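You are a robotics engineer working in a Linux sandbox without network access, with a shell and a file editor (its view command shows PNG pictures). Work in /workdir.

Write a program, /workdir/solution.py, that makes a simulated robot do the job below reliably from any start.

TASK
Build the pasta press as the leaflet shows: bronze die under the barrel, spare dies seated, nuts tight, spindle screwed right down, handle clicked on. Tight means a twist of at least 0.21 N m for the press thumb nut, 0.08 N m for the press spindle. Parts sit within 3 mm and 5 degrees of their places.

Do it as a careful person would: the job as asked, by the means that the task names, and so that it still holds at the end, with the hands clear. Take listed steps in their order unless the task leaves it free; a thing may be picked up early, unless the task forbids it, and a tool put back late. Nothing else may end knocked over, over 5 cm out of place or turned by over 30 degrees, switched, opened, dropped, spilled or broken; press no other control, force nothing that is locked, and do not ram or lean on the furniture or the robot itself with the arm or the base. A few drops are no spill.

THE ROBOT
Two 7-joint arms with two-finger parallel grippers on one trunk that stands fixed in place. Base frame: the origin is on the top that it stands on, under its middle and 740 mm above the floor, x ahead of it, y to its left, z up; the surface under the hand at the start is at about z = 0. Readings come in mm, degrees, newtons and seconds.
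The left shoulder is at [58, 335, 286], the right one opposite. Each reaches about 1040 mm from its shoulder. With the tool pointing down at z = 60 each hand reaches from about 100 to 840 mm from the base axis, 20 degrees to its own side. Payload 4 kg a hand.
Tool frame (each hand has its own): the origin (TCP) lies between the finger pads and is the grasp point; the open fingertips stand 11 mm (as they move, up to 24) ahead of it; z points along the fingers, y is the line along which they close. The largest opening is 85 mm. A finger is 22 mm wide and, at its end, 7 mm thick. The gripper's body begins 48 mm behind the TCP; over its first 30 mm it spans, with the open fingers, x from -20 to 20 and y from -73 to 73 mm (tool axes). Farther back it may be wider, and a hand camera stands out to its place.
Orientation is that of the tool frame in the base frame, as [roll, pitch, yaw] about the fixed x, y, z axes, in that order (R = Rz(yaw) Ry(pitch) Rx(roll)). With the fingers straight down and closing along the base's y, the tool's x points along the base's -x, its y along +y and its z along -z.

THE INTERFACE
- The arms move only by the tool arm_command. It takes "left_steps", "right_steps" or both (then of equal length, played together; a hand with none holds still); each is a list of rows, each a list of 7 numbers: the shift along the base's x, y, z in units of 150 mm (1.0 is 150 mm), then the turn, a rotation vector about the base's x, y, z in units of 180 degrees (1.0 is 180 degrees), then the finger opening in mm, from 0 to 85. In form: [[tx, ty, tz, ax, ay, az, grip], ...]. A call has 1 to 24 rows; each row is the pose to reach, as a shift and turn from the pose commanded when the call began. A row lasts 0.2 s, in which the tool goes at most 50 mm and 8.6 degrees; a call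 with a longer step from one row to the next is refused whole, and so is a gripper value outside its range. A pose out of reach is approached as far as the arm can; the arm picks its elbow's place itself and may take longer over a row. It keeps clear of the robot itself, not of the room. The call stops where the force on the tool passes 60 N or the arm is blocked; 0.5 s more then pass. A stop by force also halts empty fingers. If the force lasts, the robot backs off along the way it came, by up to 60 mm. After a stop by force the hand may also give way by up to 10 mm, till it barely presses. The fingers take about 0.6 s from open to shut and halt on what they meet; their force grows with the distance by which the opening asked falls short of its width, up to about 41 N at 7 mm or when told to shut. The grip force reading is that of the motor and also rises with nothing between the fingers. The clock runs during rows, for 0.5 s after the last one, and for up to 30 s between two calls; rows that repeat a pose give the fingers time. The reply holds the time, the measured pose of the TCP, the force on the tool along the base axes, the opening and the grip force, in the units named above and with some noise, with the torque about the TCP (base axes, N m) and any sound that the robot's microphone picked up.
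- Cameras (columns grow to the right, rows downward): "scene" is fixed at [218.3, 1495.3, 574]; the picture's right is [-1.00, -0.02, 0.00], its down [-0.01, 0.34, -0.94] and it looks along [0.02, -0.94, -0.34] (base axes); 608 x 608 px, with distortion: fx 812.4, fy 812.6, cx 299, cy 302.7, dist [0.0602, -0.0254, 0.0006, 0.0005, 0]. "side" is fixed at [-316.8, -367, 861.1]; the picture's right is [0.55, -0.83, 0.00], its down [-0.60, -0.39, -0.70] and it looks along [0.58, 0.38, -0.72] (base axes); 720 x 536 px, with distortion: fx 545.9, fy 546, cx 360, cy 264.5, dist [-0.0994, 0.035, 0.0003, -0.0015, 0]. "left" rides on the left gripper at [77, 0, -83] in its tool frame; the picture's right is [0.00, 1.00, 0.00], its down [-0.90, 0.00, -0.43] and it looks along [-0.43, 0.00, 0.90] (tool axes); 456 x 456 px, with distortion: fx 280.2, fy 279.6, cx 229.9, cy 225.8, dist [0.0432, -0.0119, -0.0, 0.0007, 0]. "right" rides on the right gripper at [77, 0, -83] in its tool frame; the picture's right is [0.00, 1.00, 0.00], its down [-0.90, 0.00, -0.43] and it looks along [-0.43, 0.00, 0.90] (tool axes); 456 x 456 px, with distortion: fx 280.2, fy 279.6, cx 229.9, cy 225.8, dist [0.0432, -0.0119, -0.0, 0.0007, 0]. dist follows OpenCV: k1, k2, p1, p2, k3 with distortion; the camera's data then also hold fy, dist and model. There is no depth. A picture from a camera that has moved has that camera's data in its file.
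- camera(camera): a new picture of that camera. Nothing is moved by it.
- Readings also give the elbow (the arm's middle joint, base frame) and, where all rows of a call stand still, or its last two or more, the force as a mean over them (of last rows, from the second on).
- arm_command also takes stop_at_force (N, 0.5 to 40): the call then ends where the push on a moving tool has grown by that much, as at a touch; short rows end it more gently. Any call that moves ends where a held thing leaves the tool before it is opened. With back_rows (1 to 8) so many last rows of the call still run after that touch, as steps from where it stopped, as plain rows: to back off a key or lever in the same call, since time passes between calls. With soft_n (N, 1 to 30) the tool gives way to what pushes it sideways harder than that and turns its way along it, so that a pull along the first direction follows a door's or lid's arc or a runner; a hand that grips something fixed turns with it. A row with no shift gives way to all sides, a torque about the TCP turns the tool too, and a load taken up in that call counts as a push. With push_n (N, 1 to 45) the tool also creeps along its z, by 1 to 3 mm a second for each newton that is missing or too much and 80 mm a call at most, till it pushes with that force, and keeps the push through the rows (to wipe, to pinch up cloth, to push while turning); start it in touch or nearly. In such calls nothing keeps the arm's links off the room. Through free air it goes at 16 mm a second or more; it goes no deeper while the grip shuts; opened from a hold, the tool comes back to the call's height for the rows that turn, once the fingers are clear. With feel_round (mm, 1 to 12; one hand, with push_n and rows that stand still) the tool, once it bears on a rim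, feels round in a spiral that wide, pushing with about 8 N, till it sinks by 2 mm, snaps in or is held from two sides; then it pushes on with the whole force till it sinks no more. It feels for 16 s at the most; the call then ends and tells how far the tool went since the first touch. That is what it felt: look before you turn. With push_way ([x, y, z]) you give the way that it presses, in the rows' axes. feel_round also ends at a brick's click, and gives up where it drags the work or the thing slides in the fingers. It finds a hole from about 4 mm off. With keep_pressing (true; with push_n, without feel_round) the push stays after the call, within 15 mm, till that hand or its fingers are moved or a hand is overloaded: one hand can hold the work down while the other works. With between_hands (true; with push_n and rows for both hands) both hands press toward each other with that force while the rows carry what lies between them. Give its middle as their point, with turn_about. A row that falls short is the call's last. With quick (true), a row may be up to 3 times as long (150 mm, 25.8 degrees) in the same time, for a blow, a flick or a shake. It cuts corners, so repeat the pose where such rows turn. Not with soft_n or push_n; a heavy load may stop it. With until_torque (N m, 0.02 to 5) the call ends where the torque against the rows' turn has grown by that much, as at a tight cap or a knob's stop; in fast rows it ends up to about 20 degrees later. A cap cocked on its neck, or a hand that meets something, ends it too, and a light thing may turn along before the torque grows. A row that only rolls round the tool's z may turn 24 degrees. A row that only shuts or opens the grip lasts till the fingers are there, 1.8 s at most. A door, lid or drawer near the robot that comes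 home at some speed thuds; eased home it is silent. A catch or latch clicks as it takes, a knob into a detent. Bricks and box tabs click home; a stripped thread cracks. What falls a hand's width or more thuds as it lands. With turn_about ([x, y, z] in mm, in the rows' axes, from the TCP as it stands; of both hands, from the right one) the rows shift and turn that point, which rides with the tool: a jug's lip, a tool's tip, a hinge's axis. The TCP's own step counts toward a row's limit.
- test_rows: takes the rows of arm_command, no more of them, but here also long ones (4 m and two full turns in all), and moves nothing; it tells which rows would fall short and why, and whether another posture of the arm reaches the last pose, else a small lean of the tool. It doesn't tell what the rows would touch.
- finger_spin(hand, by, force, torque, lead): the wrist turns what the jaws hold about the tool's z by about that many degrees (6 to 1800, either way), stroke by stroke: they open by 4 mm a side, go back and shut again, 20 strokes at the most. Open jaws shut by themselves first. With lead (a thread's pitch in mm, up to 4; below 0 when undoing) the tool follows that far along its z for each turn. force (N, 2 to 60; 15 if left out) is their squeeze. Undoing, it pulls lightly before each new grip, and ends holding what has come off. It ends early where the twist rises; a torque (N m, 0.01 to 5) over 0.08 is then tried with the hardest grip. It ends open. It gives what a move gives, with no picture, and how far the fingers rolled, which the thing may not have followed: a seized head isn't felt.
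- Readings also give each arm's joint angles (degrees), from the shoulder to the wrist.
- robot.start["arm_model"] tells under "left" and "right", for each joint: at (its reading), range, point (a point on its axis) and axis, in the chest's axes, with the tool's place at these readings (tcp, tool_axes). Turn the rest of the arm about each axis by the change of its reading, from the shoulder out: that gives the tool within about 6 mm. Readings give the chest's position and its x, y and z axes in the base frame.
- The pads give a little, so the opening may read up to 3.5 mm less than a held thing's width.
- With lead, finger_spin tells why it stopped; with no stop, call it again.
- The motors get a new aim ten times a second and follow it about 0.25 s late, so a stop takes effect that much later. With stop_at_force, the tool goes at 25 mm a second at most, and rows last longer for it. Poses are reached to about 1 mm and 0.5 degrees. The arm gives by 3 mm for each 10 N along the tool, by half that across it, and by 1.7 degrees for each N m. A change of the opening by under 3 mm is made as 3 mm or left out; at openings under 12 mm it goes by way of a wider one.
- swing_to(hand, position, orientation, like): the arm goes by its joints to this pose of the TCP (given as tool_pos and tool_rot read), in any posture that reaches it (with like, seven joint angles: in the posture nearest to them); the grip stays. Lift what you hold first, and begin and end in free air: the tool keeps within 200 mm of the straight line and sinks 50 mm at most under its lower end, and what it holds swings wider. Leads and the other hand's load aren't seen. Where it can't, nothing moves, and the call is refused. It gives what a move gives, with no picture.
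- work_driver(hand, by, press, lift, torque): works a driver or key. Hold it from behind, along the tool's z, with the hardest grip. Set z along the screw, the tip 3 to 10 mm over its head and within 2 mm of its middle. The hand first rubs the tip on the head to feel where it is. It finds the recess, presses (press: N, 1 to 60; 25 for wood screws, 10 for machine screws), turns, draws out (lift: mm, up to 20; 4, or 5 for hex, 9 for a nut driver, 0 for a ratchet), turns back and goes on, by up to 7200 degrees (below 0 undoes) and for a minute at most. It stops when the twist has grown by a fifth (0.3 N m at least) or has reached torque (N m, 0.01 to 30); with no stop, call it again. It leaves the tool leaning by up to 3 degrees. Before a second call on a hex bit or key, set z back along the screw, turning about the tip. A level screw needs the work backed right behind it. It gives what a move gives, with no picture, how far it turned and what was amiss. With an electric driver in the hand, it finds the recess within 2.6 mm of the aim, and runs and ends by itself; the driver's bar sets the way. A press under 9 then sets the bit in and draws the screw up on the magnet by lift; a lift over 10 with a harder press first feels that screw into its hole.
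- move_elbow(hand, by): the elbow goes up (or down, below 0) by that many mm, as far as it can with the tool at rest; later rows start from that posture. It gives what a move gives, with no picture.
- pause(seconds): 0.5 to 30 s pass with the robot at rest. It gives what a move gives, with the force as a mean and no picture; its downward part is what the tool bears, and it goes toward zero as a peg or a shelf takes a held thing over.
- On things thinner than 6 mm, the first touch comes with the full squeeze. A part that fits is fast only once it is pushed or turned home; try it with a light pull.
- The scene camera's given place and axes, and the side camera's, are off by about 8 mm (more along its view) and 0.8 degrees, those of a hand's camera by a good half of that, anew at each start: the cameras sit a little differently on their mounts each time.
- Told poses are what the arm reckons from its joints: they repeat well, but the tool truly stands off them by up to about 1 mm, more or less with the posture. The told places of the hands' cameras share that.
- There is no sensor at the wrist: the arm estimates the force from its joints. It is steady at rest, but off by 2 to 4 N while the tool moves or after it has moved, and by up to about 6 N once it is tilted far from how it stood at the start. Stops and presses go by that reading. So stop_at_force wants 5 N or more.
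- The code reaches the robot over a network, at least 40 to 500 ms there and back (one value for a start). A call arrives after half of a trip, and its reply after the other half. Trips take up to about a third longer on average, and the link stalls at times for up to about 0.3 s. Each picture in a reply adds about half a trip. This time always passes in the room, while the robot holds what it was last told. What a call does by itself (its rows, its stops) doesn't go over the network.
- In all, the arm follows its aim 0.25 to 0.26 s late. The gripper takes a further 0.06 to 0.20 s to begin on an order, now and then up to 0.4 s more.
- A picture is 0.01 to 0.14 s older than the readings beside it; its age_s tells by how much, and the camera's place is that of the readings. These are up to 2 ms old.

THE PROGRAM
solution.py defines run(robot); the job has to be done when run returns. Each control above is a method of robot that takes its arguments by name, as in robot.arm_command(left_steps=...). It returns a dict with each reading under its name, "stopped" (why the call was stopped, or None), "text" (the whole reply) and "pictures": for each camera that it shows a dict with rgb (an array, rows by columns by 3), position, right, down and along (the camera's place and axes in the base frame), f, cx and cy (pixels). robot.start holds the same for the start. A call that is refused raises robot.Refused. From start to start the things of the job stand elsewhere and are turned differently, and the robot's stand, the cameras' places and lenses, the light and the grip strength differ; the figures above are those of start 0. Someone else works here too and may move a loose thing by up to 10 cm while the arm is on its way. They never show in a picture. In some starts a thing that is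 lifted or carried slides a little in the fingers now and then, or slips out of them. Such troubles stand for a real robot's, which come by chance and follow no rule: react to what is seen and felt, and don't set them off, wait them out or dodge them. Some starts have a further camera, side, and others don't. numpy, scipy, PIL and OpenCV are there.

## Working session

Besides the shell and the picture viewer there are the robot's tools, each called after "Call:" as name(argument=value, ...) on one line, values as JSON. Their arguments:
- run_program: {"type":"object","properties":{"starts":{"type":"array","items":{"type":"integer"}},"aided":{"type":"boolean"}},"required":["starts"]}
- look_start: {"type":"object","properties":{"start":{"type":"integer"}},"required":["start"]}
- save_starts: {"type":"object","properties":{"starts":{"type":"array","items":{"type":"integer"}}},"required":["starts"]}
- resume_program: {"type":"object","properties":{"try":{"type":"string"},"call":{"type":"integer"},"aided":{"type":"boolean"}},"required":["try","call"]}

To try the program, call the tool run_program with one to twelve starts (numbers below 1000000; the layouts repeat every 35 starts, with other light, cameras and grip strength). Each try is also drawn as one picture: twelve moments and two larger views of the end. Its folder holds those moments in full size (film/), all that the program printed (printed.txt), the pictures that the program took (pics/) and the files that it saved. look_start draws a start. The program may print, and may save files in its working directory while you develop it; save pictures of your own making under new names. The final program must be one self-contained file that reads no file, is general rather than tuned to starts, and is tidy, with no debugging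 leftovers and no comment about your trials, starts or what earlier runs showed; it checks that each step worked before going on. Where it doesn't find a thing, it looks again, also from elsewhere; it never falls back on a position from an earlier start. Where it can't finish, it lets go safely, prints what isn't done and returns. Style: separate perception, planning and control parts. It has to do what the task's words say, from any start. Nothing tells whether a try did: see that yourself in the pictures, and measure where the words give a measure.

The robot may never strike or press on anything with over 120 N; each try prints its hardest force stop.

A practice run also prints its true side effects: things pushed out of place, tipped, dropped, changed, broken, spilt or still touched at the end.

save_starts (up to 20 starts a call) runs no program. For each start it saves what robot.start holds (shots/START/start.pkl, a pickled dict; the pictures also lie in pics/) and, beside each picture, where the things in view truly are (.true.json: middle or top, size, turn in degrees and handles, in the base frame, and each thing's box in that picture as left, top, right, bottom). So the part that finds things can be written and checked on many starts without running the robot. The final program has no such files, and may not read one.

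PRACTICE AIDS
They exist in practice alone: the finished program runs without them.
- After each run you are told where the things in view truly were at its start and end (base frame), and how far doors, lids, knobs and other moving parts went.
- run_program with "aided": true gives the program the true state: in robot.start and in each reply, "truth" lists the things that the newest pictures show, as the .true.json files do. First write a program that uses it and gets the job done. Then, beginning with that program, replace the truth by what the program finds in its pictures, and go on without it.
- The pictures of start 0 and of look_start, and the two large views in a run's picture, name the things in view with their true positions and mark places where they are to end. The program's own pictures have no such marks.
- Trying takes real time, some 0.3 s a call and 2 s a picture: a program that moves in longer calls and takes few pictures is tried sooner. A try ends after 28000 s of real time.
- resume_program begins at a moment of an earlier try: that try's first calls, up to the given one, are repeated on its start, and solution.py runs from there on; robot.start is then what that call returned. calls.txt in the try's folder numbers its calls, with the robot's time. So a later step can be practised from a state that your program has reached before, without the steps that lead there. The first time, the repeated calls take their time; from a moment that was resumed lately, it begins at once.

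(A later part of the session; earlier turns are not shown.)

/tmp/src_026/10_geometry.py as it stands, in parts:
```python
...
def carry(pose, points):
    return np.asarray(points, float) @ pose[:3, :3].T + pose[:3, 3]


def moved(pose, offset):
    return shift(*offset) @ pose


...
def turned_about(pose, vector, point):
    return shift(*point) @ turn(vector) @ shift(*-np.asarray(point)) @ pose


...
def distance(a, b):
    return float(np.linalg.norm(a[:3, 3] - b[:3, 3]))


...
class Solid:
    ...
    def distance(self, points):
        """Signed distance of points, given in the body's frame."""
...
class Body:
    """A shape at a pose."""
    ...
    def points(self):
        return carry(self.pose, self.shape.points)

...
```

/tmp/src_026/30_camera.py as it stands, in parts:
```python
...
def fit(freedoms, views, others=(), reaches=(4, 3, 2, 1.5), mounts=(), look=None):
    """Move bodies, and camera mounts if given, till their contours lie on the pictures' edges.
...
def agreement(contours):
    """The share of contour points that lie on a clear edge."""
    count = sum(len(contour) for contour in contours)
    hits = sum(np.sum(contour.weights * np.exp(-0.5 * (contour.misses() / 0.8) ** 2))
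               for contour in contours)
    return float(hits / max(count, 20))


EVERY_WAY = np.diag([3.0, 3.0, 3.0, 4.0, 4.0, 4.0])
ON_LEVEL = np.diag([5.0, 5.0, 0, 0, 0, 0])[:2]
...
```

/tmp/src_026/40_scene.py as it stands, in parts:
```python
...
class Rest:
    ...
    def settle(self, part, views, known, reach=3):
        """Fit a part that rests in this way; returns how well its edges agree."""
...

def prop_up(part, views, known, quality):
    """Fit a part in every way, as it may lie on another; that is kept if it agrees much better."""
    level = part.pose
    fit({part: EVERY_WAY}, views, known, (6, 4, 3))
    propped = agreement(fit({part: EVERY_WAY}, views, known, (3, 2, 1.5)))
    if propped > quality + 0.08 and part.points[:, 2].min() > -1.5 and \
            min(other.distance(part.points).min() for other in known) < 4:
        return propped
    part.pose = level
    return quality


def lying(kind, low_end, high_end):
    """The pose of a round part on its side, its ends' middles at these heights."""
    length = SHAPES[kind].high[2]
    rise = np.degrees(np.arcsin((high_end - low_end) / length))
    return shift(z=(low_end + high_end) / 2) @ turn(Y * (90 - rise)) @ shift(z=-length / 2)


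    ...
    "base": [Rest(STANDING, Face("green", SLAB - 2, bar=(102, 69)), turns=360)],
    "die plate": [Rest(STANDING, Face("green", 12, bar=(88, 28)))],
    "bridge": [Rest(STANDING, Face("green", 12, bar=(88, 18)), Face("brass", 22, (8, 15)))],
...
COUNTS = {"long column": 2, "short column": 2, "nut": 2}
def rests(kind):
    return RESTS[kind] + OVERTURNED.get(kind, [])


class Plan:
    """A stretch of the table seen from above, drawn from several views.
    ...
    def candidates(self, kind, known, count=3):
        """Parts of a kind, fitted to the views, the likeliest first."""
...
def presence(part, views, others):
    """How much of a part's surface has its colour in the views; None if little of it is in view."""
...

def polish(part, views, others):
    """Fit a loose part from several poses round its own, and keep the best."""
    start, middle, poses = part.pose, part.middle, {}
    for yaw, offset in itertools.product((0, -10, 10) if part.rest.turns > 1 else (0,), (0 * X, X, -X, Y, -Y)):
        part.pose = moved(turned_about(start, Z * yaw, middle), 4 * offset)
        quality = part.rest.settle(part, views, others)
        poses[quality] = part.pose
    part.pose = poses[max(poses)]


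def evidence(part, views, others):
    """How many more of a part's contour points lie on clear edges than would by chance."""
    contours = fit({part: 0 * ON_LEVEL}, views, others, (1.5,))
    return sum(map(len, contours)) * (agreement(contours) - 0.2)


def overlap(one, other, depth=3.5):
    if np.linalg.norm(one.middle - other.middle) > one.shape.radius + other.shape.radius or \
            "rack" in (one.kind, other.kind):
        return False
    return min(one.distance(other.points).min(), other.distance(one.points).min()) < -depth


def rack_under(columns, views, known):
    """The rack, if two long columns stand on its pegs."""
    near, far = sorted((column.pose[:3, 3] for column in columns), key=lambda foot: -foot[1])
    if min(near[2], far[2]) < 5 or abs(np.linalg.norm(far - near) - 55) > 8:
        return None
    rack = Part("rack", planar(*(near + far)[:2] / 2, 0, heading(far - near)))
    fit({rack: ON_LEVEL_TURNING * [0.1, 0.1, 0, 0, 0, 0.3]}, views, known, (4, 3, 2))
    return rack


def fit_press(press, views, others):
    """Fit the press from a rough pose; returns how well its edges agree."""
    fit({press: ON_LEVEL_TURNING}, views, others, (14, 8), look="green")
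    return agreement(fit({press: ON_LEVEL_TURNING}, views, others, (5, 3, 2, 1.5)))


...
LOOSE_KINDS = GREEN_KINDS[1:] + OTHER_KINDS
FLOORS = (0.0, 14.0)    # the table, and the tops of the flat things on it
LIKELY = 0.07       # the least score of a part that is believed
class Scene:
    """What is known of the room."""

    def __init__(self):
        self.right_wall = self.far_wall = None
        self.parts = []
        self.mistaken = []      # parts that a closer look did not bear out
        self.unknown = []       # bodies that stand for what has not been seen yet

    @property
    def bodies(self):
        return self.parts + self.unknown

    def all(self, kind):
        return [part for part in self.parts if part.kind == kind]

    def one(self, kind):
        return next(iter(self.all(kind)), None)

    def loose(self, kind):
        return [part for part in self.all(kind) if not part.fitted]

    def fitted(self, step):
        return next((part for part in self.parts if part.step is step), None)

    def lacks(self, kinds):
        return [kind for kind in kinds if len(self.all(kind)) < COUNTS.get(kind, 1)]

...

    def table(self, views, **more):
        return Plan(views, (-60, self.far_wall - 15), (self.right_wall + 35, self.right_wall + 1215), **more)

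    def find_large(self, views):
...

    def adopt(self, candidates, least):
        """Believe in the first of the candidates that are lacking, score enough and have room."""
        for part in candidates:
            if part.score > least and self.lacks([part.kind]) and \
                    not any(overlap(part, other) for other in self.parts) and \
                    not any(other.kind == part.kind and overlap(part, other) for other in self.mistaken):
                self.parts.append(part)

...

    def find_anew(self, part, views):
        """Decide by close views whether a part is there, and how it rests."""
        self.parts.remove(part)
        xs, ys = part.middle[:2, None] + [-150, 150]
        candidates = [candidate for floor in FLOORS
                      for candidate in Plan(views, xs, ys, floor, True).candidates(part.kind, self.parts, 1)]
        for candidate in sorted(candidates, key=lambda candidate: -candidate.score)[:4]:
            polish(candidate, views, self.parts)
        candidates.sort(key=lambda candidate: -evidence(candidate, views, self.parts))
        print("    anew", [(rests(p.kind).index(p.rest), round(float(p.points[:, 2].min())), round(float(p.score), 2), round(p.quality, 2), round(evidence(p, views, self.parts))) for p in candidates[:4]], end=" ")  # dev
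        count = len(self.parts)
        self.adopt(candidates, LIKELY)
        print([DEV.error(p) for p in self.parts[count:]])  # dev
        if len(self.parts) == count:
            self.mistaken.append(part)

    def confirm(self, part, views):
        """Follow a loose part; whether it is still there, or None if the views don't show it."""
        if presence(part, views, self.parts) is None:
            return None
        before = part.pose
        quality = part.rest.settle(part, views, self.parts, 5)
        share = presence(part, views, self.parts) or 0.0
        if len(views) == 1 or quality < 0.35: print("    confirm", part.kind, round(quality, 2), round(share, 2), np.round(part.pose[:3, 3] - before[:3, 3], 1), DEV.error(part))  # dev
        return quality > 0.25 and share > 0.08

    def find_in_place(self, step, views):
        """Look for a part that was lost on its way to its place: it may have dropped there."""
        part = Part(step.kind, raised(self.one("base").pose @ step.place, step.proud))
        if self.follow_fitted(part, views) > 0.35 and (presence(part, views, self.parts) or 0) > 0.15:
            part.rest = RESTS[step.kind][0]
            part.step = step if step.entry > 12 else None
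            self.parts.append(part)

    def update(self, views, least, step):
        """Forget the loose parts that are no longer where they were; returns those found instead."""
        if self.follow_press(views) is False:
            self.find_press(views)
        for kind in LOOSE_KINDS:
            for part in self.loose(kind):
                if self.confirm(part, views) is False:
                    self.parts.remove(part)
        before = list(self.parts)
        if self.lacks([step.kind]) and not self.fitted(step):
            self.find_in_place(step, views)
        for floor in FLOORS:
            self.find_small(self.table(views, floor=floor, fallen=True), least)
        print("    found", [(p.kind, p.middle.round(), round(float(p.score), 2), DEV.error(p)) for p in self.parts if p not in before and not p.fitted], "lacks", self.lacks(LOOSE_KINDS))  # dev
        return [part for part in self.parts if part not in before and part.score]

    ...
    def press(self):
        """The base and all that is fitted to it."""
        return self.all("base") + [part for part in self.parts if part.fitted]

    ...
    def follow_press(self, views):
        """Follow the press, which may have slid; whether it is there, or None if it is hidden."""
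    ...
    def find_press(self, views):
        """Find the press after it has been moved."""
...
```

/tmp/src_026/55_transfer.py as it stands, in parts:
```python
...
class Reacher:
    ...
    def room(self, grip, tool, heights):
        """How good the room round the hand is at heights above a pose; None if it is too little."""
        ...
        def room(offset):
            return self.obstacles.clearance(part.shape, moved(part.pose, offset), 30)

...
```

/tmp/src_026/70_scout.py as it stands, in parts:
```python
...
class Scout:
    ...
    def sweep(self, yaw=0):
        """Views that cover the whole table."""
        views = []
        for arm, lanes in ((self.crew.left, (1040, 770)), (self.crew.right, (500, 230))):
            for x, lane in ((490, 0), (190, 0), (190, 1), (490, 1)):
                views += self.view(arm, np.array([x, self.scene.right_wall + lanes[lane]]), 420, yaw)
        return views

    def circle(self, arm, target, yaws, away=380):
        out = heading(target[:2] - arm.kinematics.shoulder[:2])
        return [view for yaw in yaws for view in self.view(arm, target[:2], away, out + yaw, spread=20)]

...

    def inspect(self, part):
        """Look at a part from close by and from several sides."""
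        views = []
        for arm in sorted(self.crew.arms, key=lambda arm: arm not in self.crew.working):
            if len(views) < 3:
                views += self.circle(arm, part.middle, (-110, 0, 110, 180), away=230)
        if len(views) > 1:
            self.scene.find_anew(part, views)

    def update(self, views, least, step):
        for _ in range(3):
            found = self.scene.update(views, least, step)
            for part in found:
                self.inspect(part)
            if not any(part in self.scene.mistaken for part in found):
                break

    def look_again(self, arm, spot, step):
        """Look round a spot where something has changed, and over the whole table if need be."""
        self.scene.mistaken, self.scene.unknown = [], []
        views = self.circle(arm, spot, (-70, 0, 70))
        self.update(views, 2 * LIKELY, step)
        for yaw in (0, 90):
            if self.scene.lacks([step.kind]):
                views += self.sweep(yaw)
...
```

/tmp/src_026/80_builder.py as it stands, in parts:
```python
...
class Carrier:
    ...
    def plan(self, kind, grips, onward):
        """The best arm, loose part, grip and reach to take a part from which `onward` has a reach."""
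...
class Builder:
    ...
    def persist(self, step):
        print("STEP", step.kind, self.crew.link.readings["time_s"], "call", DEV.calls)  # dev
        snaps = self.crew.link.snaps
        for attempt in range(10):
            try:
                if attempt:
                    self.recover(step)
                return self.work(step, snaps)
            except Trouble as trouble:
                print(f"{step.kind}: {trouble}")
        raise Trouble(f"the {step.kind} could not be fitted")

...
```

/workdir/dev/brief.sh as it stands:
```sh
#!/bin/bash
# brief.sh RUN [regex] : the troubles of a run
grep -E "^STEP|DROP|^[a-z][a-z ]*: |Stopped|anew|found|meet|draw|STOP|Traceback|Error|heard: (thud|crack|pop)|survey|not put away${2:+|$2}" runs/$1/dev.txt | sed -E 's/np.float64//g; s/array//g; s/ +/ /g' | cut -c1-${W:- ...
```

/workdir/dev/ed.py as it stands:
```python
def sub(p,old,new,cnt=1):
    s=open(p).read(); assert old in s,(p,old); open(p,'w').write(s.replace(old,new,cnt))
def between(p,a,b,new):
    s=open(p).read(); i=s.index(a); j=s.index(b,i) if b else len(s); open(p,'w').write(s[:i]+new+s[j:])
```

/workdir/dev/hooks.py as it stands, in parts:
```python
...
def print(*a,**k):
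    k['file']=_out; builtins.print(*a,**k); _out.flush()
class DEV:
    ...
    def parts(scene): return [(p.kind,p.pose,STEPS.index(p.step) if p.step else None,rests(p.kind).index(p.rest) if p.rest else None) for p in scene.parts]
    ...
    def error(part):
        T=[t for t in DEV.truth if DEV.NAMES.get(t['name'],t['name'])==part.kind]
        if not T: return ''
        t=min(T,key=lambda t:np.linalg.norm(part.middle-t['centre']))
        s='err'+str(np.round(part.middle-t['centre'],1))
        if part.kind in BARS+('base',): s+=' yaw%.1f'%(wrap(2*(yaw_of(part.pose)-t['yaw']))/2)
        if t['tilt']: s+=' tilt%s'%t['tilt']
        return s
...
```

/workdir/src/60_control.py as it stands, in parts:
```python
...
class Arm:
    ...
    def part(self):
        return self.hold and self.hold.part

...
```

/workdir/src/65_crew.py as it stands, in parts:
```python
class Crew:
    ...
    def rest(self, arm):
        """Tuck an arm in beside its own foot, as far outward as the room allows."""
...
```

View /workdir/view/a.png

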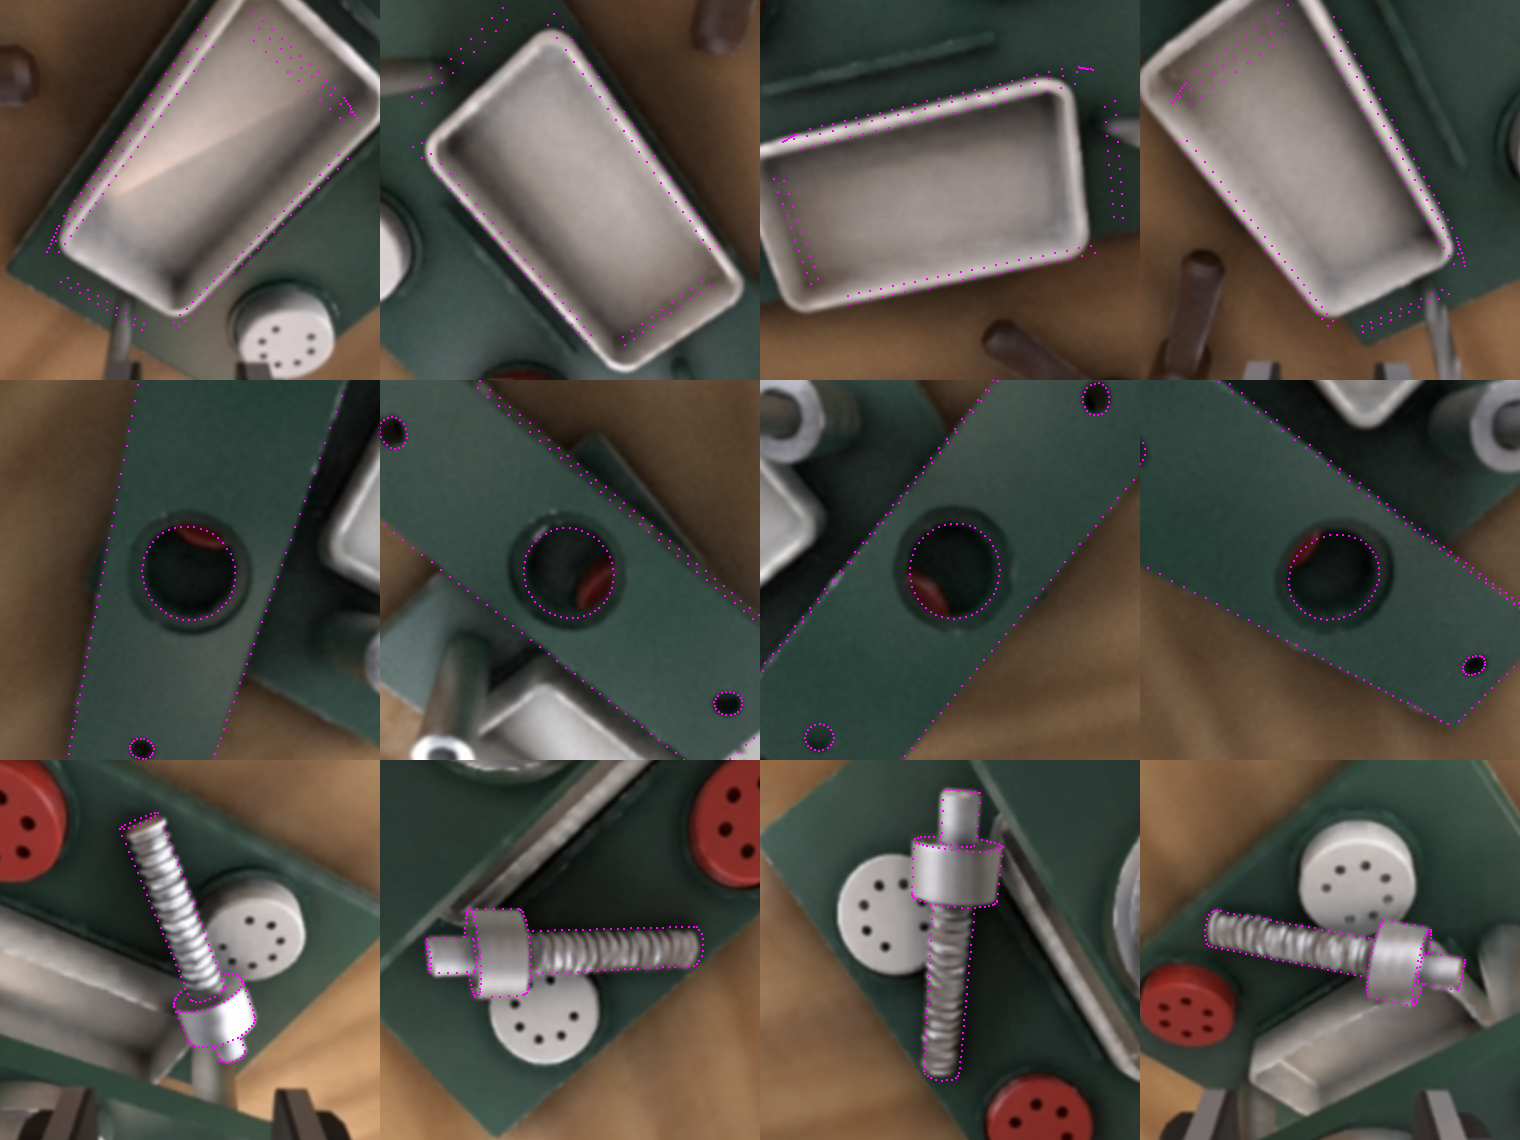

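```bash
cd /workdir; cp -r src /tmp/src_027; python3 - <<'E'
exec(open('/workdir/dev/ed.py').read())
p='/workdir/src/40_scene.py'
between(p,'def prop_up(','def lying(','''def gap_to(part, others):
    return min(other.distance(part.points).min() for other in others)


def prop_up(part, views, known, quality):
    """Fit a part in every way, as it may lie on another; that is kept if it agrees much better."""
    level = part.pose
    if gap_to(part, known) < 15:
        fit({part: EVERY_WAY}, views, known, (6, 4, 3))
        propped = agreement(fit({part: EVERY_WAY}, views, known, (3, 2, 1.5)))
        if propped > quality + 0.08 and part.points[:, 2].min() > -2 and gap_to(part, known) < 4:
            return propped
    part.pose = level
    return quality


def supported(part, known):
    """Whether a loose part rests on the table or on something known."""
    bottom, usual = (carry(pose, part.shape.hull)[:, 2].min() for pose in (part.pose, part.rest.pose))
    return abs(bottom - usual) < 2.5 or (bottom > -2 and gap_to(part, known) < 4)


''')
between(p,'def polish(','def overlap(','''def evidence(part, views, others):
    """How many more of a part's contour points lie on clear edges than would by chance.

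    It is zero for a part that floats, lacks its colour or agrees too little with the edges.
    """
    contours = fit({part: 0 * ON_LEVEL}, views, others, (1.5,))
    believable = supported(part, others) and (presence(part, views, others) or 0) > 0.2
    return sum(map(len, contours)) * max(agreement(contours) - 0.2, 0) * believable


def polish(part, views, others):
    """Fit a loose part from poses round its own, also turned over, while that makes it agree better."""
    best, most = part.pose, evidence(part, views, others)
    for _ in range(3):
        start, least, middle = best, most, carry(best, part.shape.middle)
        turns = [Z * yaw for yaw in ((0, -10, 10) if part.rest.turns > 1 else (0,))] + list(180 * start[:3, :2].T)
        for part.pose in [turned_about(start, vector, middle) for vector in turns] + \\
                [moved(start, length * way) for length in (4, 10) for way in (X, -X, Y, -Y)]:
            prop_up(part, views, others, part.rest.settle(part, views, others))
            found = evidence(part, views, others)
            if found > most:
                best, most = part.pose, found
        if most <= 1.15 * least:
            break
    part.pose = best


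''')
between(p,'    def find_anew(','    def confirm(','''    def find_anew(self, part, views):
        """Decide by close views whether a part is there, and how it rests."""
        self.parts.remove(part)
        spotted = Body(part.shape, part.pose)
        xs, ys = part.middle[:2, None] + [-150, 150]
        others = [other for floor in FLOORS
                  for other in Plan(views, xs, ys, floor, True).candidates(part.kind, self.parts, 2)]
        others.sort(key=lambda other: -evidence(other, views, self.parts) - 100 * other.score)
        for candidate in [part] + others[:2]:
            polish(candidate, views, self.parts)
        best = max([part] + others[:2], key=lambda candidate: evidence(candidate, views, self.parts))
        quality = agreement(fit({best: 0 * ON_LEVEL}, views, self.parts, (1.5,)))
        print("    anew", [(rests(p.kind).index(p.rest), round(float(p.points[:, 2].min())), round(evidence(p, views, self.parts))) for p in [part] + others[:2]], round(quality, 2), DEV.error(best))  # dev
        if quality > 0.31 and evidence(best, views, self.parts) > 25:
            self.parts.append(best)
        else:
            self.mistaken.append((part.kind, spotted.middle))

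''')
E
cat dev/t26.py; export OMP_NUM_THREADS=1 OPENBLAS_NUM_THREADS=1; timeout 570 python3 dev/t27.py 130 137 179 62 153 19 51 138 8 150 172 145 2 3 14 171 13 173 44 154 | sed -E 's/\[ +/[/g; s/ +/ /g; s/ column/col/; s/die plate/plate/' | cut -c1-190
```

```text
exec(open('/workdir/dev/replay.py').read())
run,n0,cnt,stp=sys.argv[1],int(sys.argv[2]),int(sys.argv[3]),int(sys.argv[4])
V=[at(run,n)[2] for n in range(n0,n0+cnt)]
for off in ((70,-60,20),(-30,20,-10),(10,8,3),(0,95,40)):
    b=at(run,n0)[0]; sc=b.scene; true=sc.one('base').pose
    sc.move_press(moved(true@turn(Z*off[2]),(*off[:2],0)))
    t=time.time(); f=sc.update(V,2*LIKELY,STEPS[stp]); print('==>',off,np.round(sc.one('base').pose[:2,3]-true[:2,3],1),round(yaw_of(sc.one('base').pose@inverse(true)),1),round(time.time()-t),'s')
153 6/20 183 spindle [468 -18 12] T[469 -19 12] t84 | in e1 r0 low-0 t84 n583 a0.48 ev161 p0.75 | out e1 r0 low-0 t84 n583 a0.54 ev196 p0.77 9s
19 6/16 34 shortcol [433 -206 55] - | in FALSE r1 low24 t0 n442 a0.08 ev-55 p0.03 | out FALSE r2 low10 t79 n357 a0.34 ev51 p0.36 9s
51 6/17 159 shortcol [-49 -358 55] - | in FALSE r1 low24 t0 n386 a0.03 ev-67 p0.14 | out none 3s
130 6/19 64 dish [369 154 33] T[369 144 32] t0 | in e10 r0 low20 t1 n628 a0.37 ev109 p0.89 | out e1 r0 low20 t2 n625 a0.66 ev286 p1.00 25s
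138 6/19 124 shortcol [267 -32 32] - | in FALSE r1 low1 t1 n26 a0.49 ev8 p0.00 | out FALSE r2 low13 t85 n145 a0.38 ev27 p0.99 5s
8 5/0 86 barrel [300 78 32] T[321 17 25] t94 | in e65 r0 low-0 t0 n638 a0.05 ev-93 p0.03 | out e1 r1 low-0 t94 n749 a0.46 ev196 p0.88 8s
150 6/20 130 longcol [383 -274 8] T[396 -276 18] t90 | in e17 r2 low0 t90 n294 a0.14 ev-19 p0.73 | out e1 r2 low9 t90 n430 a0.70 ev213 p0.98 15s
137 6/19 116 dish [369 152 33] T[369 144 32] t0 | in e8 r1 low21 t179 n387 a0.32 ev47 p0.92 | out e1 r1 low20 t1 n654 a0.64 ev290 p1.00 37s
172 6/21 96 piston [314 335 14] T[299 342 15] t99 | in e17 r1 low-0 t98 n567 a0.21 ev7 p0.56 | out e1 r1 low-0 t98 n568 a0.67 ev268 p0.88 14s
145 6/20 49 dish [464 83 12] T[465 83 12] t0 | in e2 r1 low-0 t180 n323 a0.72 ev167 p1.00 | out e1 r1 low-0 t0 n570 a0.71 ev291 p1.00 12s
2 5/0 22 handle [460 118 16] - | in FALSE r1 low0 t180 n888 a0.40 ev181 p0.82 | out FALSE r1 low0 t180 n889 a0.41 ev189 p0.82 8s
179 6/22 59 plate [209 28 32] T[209 29 32] t17 | in e1 r1 low-1 t163 n903 a0.46 ev232 p0.93 | out e1 r1 low-0 t17 n902 a0.75 ev495 p0.93 27s
3 5/0 31 handle [460 118 15] - | in FALSE r0 low-0 t0 n926 a0.35 ev135 p0.82 | out FALSE r0 low0 t0 n924 a0.37 ev156 p0.82 9s
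62 6/18 173 spindle [243 112 37] T[242 111 37] t71 | in e1 r0 low15 t72 n591 a0.50 ev176 p0.97 | out e0 r0 low15 t72 n594 a0.62 ev250 p0.98 23s
14 6/15 144 handle [501 81 15] - | in FALSE r0 low0 t0 n906 a0.21 ev5 p0.78 | out FALSE r1 low-0 t1 n913 a0.37 ev153 p0.83 22s
13 6/15 123 longcol [431 -106 60] T[430 -105 60] t0 | in e1 r1 low10 t0 n176 a0.31 ev19 p0.92 | out e1 r0 low11 t180 n176 a0.54 ev60 p0.93 7s
171 6/21 73 bronze die [76 15 8] T[76 14 8] t0 | in e1 r0 low0 t0 n276 a0.37 ev47 p0.57 | out e1 r0 low-0 t180 n277 a0.42 ev60 p0.57 5s
173 6/21 114 longcol [416 -106 60] T[416 -107 60] t0 | in e1 r1 low10 t0 n175 a0.54 ev59 p0.87 | out e2 r0 low11 t1 n181 a0.58 ev69 p0.87 5s
44 6/17 109 shortcol [636 -237 10] - | in FALSE r2 low1 t90 n324 a0.00 ev-65 p0.00 | out none 5s
154 6/20 204 spindle [-55 -534 52] - | in FALSE r2 low4 t0 n476 a0.02 ev-86 p0.09 | out FALSE r0 low-0 t84 n267 a0.36 ev44 p1.00 8s
```

```bash
cd /workdir; python3 - <<'E'
exec(open('/workdir/dev/ed.py').read())
p='/workdir/src/40_scene.py'
between(p,'def evidence(','def polish(','''def evidence(part, views, others):
    """How much better than by chance a part's contour lies on edges; 0 if it floats or lacks its colour."""
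    contours = fit({part: 0 * ON_LEVEL}, views, others, (1.5,))
    believable = supported(part, others) and (presence(part, views, others) or 0) > 0.2
    return np.sqrt(sum(map(len, contours))) * max(agreement(contours) - 0.2, 0) * believable


''')
sub(p,"if most <= 1.15 * least:","if most <= 1.1 * least:")
between(p,'    def adopt(','    def confirm(','''    def adopt(self, candidates, least, depth=3.5):
        """Believe in the first of the candidates that are lacking, score enough and have room."""
        for part in candidates:
            if part.score > least and self.lacks([part.kind]) and \\
                    not any(overlap(part, other, depth) for other in self.parts):
                self.parts.append(part)

    def find_small(self, plan):
        for kind in self.lacks(LOOSE_KINDS):
            self.adopt(plan.candidates(kind, self.parts, 2 + COUNTS.get(kind, 1)), LIKELY)
            if kind == "long column" and len(self.all(kind)) == 2 and not self.one("rack"):
                self.parts += filter(None, [rack_under(self.all(kind), plan.views, self.parts)])

    def fallen(self, kind, views, xs, ys, count):
        """Parts that may have fallen within a stretch of the table, the likeliest first."""
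        parts = [part for floor in FLOORS
                 for part in Plan(views, xs, ys, floor, True).candidates(kind, self.parts, count)
                 if supported(part, self.parts) and (presence(part, views, self.parts) or 0) > 0.2]
        for part in parts:
            for other, middle in self.mistaken:
                part.score *= 0.3 if other == kind and np.linalg.norm(part.middle - middle) < 40 else 1
        return sorted(parts, key=lambda part: -part.score)

    def find_anew(self, part, views):
        """Decide by close views how a part rests; whether it is there."""
        self.parts.remove(part)
        middle = part.middle
        options = [part] + self.fallen(part.kind, views, *(middle[:2, None] + [-150, 150]), 2)[:2]
        for option in options:
            polish(option, views, self.parts)
        best = max(options, key=lambda option: evidence(option, views, self.parts))
        print("    anew", [(rests(p.kind).index(p.rest), round(float(p.points[:, 2].min())), round(float(evidence(p, views, self.parts)), 1)) for p in options], best.middle.round(), DEV.error(best))  # dev
        there = evidence(best, views, self.parts) > 2.9
        if there:
            self.parts.append(best)
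        else:
            self.mistaken.append((part.kind, middle))
        return there

''')
sub(p,'''    def table(self, views, **more):
        return Plan(views, (-60, self.far_wall - 15), (self.right_wall + 35, self.right_wall + 1215), **more)
''','''    @property
    def extent(self):
        return (-60, self.far_wall - 15), (self.right_wall + 35, self.right_wall + 1215)

    def table(self, views):
        return Plan(views, *self.extent)
''')
between(p,'    def update(self, views, least, step):','    @property\n    def press(','''    def forget_missing(self, views):
        """Follow the press, and forget the loose parts that are no longer where they were."""
        if self.follow_press(views) is False:
            self.find_press(views)
        for kind in LOOSE_KINDS:
            for part in self.loose(kind):
                known, share = part.pose, presence(part, views, self.parts)
                if self.confirm(part, views) is False:
                    part.pose = known
                    if share < 0.65:
                        self.parts.remove(part)

    def find_lacking(self, views, least, step):
        """Seek the parts that are lacking; returns those that seem to lie loose."""
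        before = list(self.parts)
        if self.lacks([step.kind]) and not self.fitted(step):
            self.find_in_place(step, views)
        for kind in self.lacks(LOOSE_KINDS):
            self.adopt(self.fallen(kind, views, *self.extent, 3), least, 8.0)
        print("    found", [(p.kind, p.middle.round(), round(float(p.score), 2), DEV.error(p)) for p in self.parts if p not in before and not p.fitted], "lacks", self.lacks(LOOSE_KINDS))  # dev
        return [part for part in self.parts if part not in before and not part.fitted]

''')
sub(p,"self.mistaken = []      # parts that a closer look did not bear out","self.mistaken = []      # kinds and places that a closer look did not bear out")
p='/workdir/src/70_scout.py'
between(p,'    def inspect(',None,'''    def inspect(self, part):
        """Look at a part from close by and from several sides; False if it isn't there."""
        views = []
        for arm in sorted(self.crew.arms, key=lambda arm: arm not in self.crew.working):
            if len(views) < 3:
                views += self.circle(arm, part.middle, (-110, 0, 110, 180), away=230)
        return len(views) < 2 or self.scene.find_anew(part, views)

    def update(self, views, least, step):
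        self.scene.forget_missing(views)
        for _ in range(3):
            if all([self.inspect(part) for part in self.scene.find_lacking(views, least, step)]):
                break

    def look_again(self, arm, spot, step):
        """Look round a spot where something has changed, and over the whole table if need be."""
        self.scene.unknown = []
        views = self.circle(arm, spot, (-70, 0, 70))
        self.update(views, 2 * LIKELY, step)
        for yaw in (0, 90):
            if self.scene.lacks([step.kind]):
                views += self.sweep(yaw)
                self.update(views, LIKELY, step)
''')
p='/workdir/src/80_builder.py'
sub(p,"        snaps = self.crew.link.snaps\n","        snaps, self.scene.mistaken = self.crew.link.snaps, []\n")
E
grep -n "DROP" runs/026_start{17,18,19,20,22}/dev.txt | cut -c1-120 | sed 's/runs.026_//; s/dev.txt://' | tr '\n' ';'; echo; W=170 dev/brief.sh 026_start17 | sed -n '1,200p' | grep -A12 "DROP short" | head -40
```

```text
start17/6:  DROP white die [280.  42. 155.] share 0.75 n 18;start17/30:  DROP red die [300.  11. 172.] share 0.85 n 31;start17/76:  DROP short column [321. -68. 231.] share 0.83 n 54;start18/46:  DROP short column [330. 192. 260.] share 0.97 n 35;start18/71:  DROP die plate [ 579. -264.   80.] share 0.06 n 50;start18/134:  DROP long column [433.  -8. 174.] share 0.35 n 83;start18/158:  DROP bridge [341. 395.  86.] share 0.04 n 98;start18/189:  DROP nut [257.   3. 106.] share 0.13 n 116;start18/223:  DROP nut [333. 150. 242.] share 0.82 n 135;start18/251:  DROP spindle [371.  14. 137.] share 0.59 n 149;start19/6:  DROP white die [243. 188. 146.] share 0.58 n 18;start19/44:  DROP dish [364. 143. 245.] share 0.98 n 36;start20/6:  DROP white die [227. -32. 171.] share 0.75 n 18;start20/50:  DROP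 dish [469.  80.  74.] share 0.01 n 45;start20/79:  DROP short column [216. -75. 120.] share 0.23 n 67;start20/116:  DROP die plate [162. 135. 266.] share 0.52 n 84;start20/154:  DROP barrel [433. 240.  97.] share 0.08 n 107;start20/188:  DROP long column [ 444. -269.  207.] share 0.41 n 126;start20/220:  DROP bridge [335.  64. 271.] share 0.78 n 145;start20/286:  DROP spindle [ 472. -100.  221.] share 0.71 n 179;start22/50:  DROP short column [325.   4. 123.] share 0.38 n 34;start22/85:  DROP die plate [214.   2. 239.] share 0.79 n 55;
 DROP short column [321. -68. 231.] share 0.83 n 54
 TEXT heard: thud
short column: the short column has slipped out of the fingers
 found [('short column', ([568., -98., 10.]), 0.18, 'err[237.2 -72.5 -16. ] tilt90')] lacks []
 anew [(2, 15, 0.14, 0.25, 56), (2, 1, 0.28, 0.43, 54), (1, 10, 0.09, 0.2, 1), (0, 0, 0.09, 0.21, -3)] ['err[ 362.9 -206.1 15. ] tilt90']
short column: the short column is not where it was
 found [] lacks ['short column']
 found [('short column', ([ 219., -557., 41.]), 0.09, 'err[-112.2 -531.3 15. ] tilt90')] lacks []
 anew [(2, 1, 0.07, 0.17, -3), (1, 10, 0.0, 0.0, -19), (1, 24, 0.0, 0.0, -19), (0, 14, 0.0, 0.0, -23)] ['err[-255.4 -581.8 -16. ] tilt90']
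short column: no hand could take the short column to its place
 found [('short column', ([ 367., -227., 45.]), 0.15, 'err[ 35.9 -201.4 19. ] tilt90')] lacks []
 anew [(2, 15, 0.11, 0.22, 14), (1, 24, 0.01, 0.03, -22), (0, 0, 0.02, 0.06, -23), (0, 14, 0.02, 0.05, -23)] []
 found [('short column', ([ 367., -227., 45.]), 0.15, 'err[ 35.9 -201.4 19. ] tilt90')] lacks []
```

```bash
cd /workdir && ls && wc -l src/* && ls dev | tr '\n' ' ' && cat dev/build.py
```

```text
dev
pics
runs
shots
solution.py
src
start0
view
   265 src/10_geometry.py
   173 src/20_models.py
   265 src/30_camera.py
   516 src/40_scene.py
   274 src/50_planning.py
   323 src/55_transfer.py
   180 src/60_control.py
    95 src/65_crew.py
    85 src/70_scout.py
   434 src/80_builder.py
     9 src/90_run.py
  2619 total
anew.py brief.sh build.py cal.pkl cal0.pkl cal0.py core.py dry.py dry2.py ed.py fake.py find_n.py hooks.py insp.pkl insp.py kin0.py kin1.py ks.txt lay2.py laymap.py layouts.py lib0.py logs.py meas0.py mosaic.py ortho0.py ov.py pics.py plan_all.py raw1.py raws.py rect0.py replay.py run_a.py run_drop.py run_flip.py run_nut.py run_s.py run_survey.py run_touch.py scene0.pkl scene10.pkl scene2.pkl scene24.pkl scene3.pkl scene4.pkl scene5.pkl scene6.pkl scene7.pkl sheet.py surv.py t1.py t10.py t11.py t12.py t13.py t14.py t15.py t16.py t17.py t18.py t19.py t2.py t20.py t21.py t22.py t23.py t24.py t25.py t26.py t27.py t3.py t4.py t5.py t6.py t7.py t8.py t9.py """build.py RUNFILE [STATEFILE] [NAME=VALUE...] -> dev build;  build.py final -> the final program"""
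import glob,sys,base64,zlib,pickle
src=''.join(open(f).read() for f in sorted(glob.glob('/workdir/src/*.py')))
if sys.argv[1]=='final':
    src=''.join(l for l in src.splitlines(True) if not l.rstrip().endswith('# dev'))
else:
    src+='\n\n'+open('/workdir/dev/hooks.py').read()+'\nRESUME=None\nLAST=99\n'
    for a in sys.argv[2:]:
        if '=' in a: src+=a+'\n'
        else:
            raw=open(a,'rb').read(); S=pickle.loads(raw); print('resume at call',S['calls'],'step',S['step'])
            src+='RESUME=%r\n'%base64.b64encode(zlib.compress(raw))
    src+=open(sys.argv[1]).read()
open('/workdir/solution.py','w').write(src)
```

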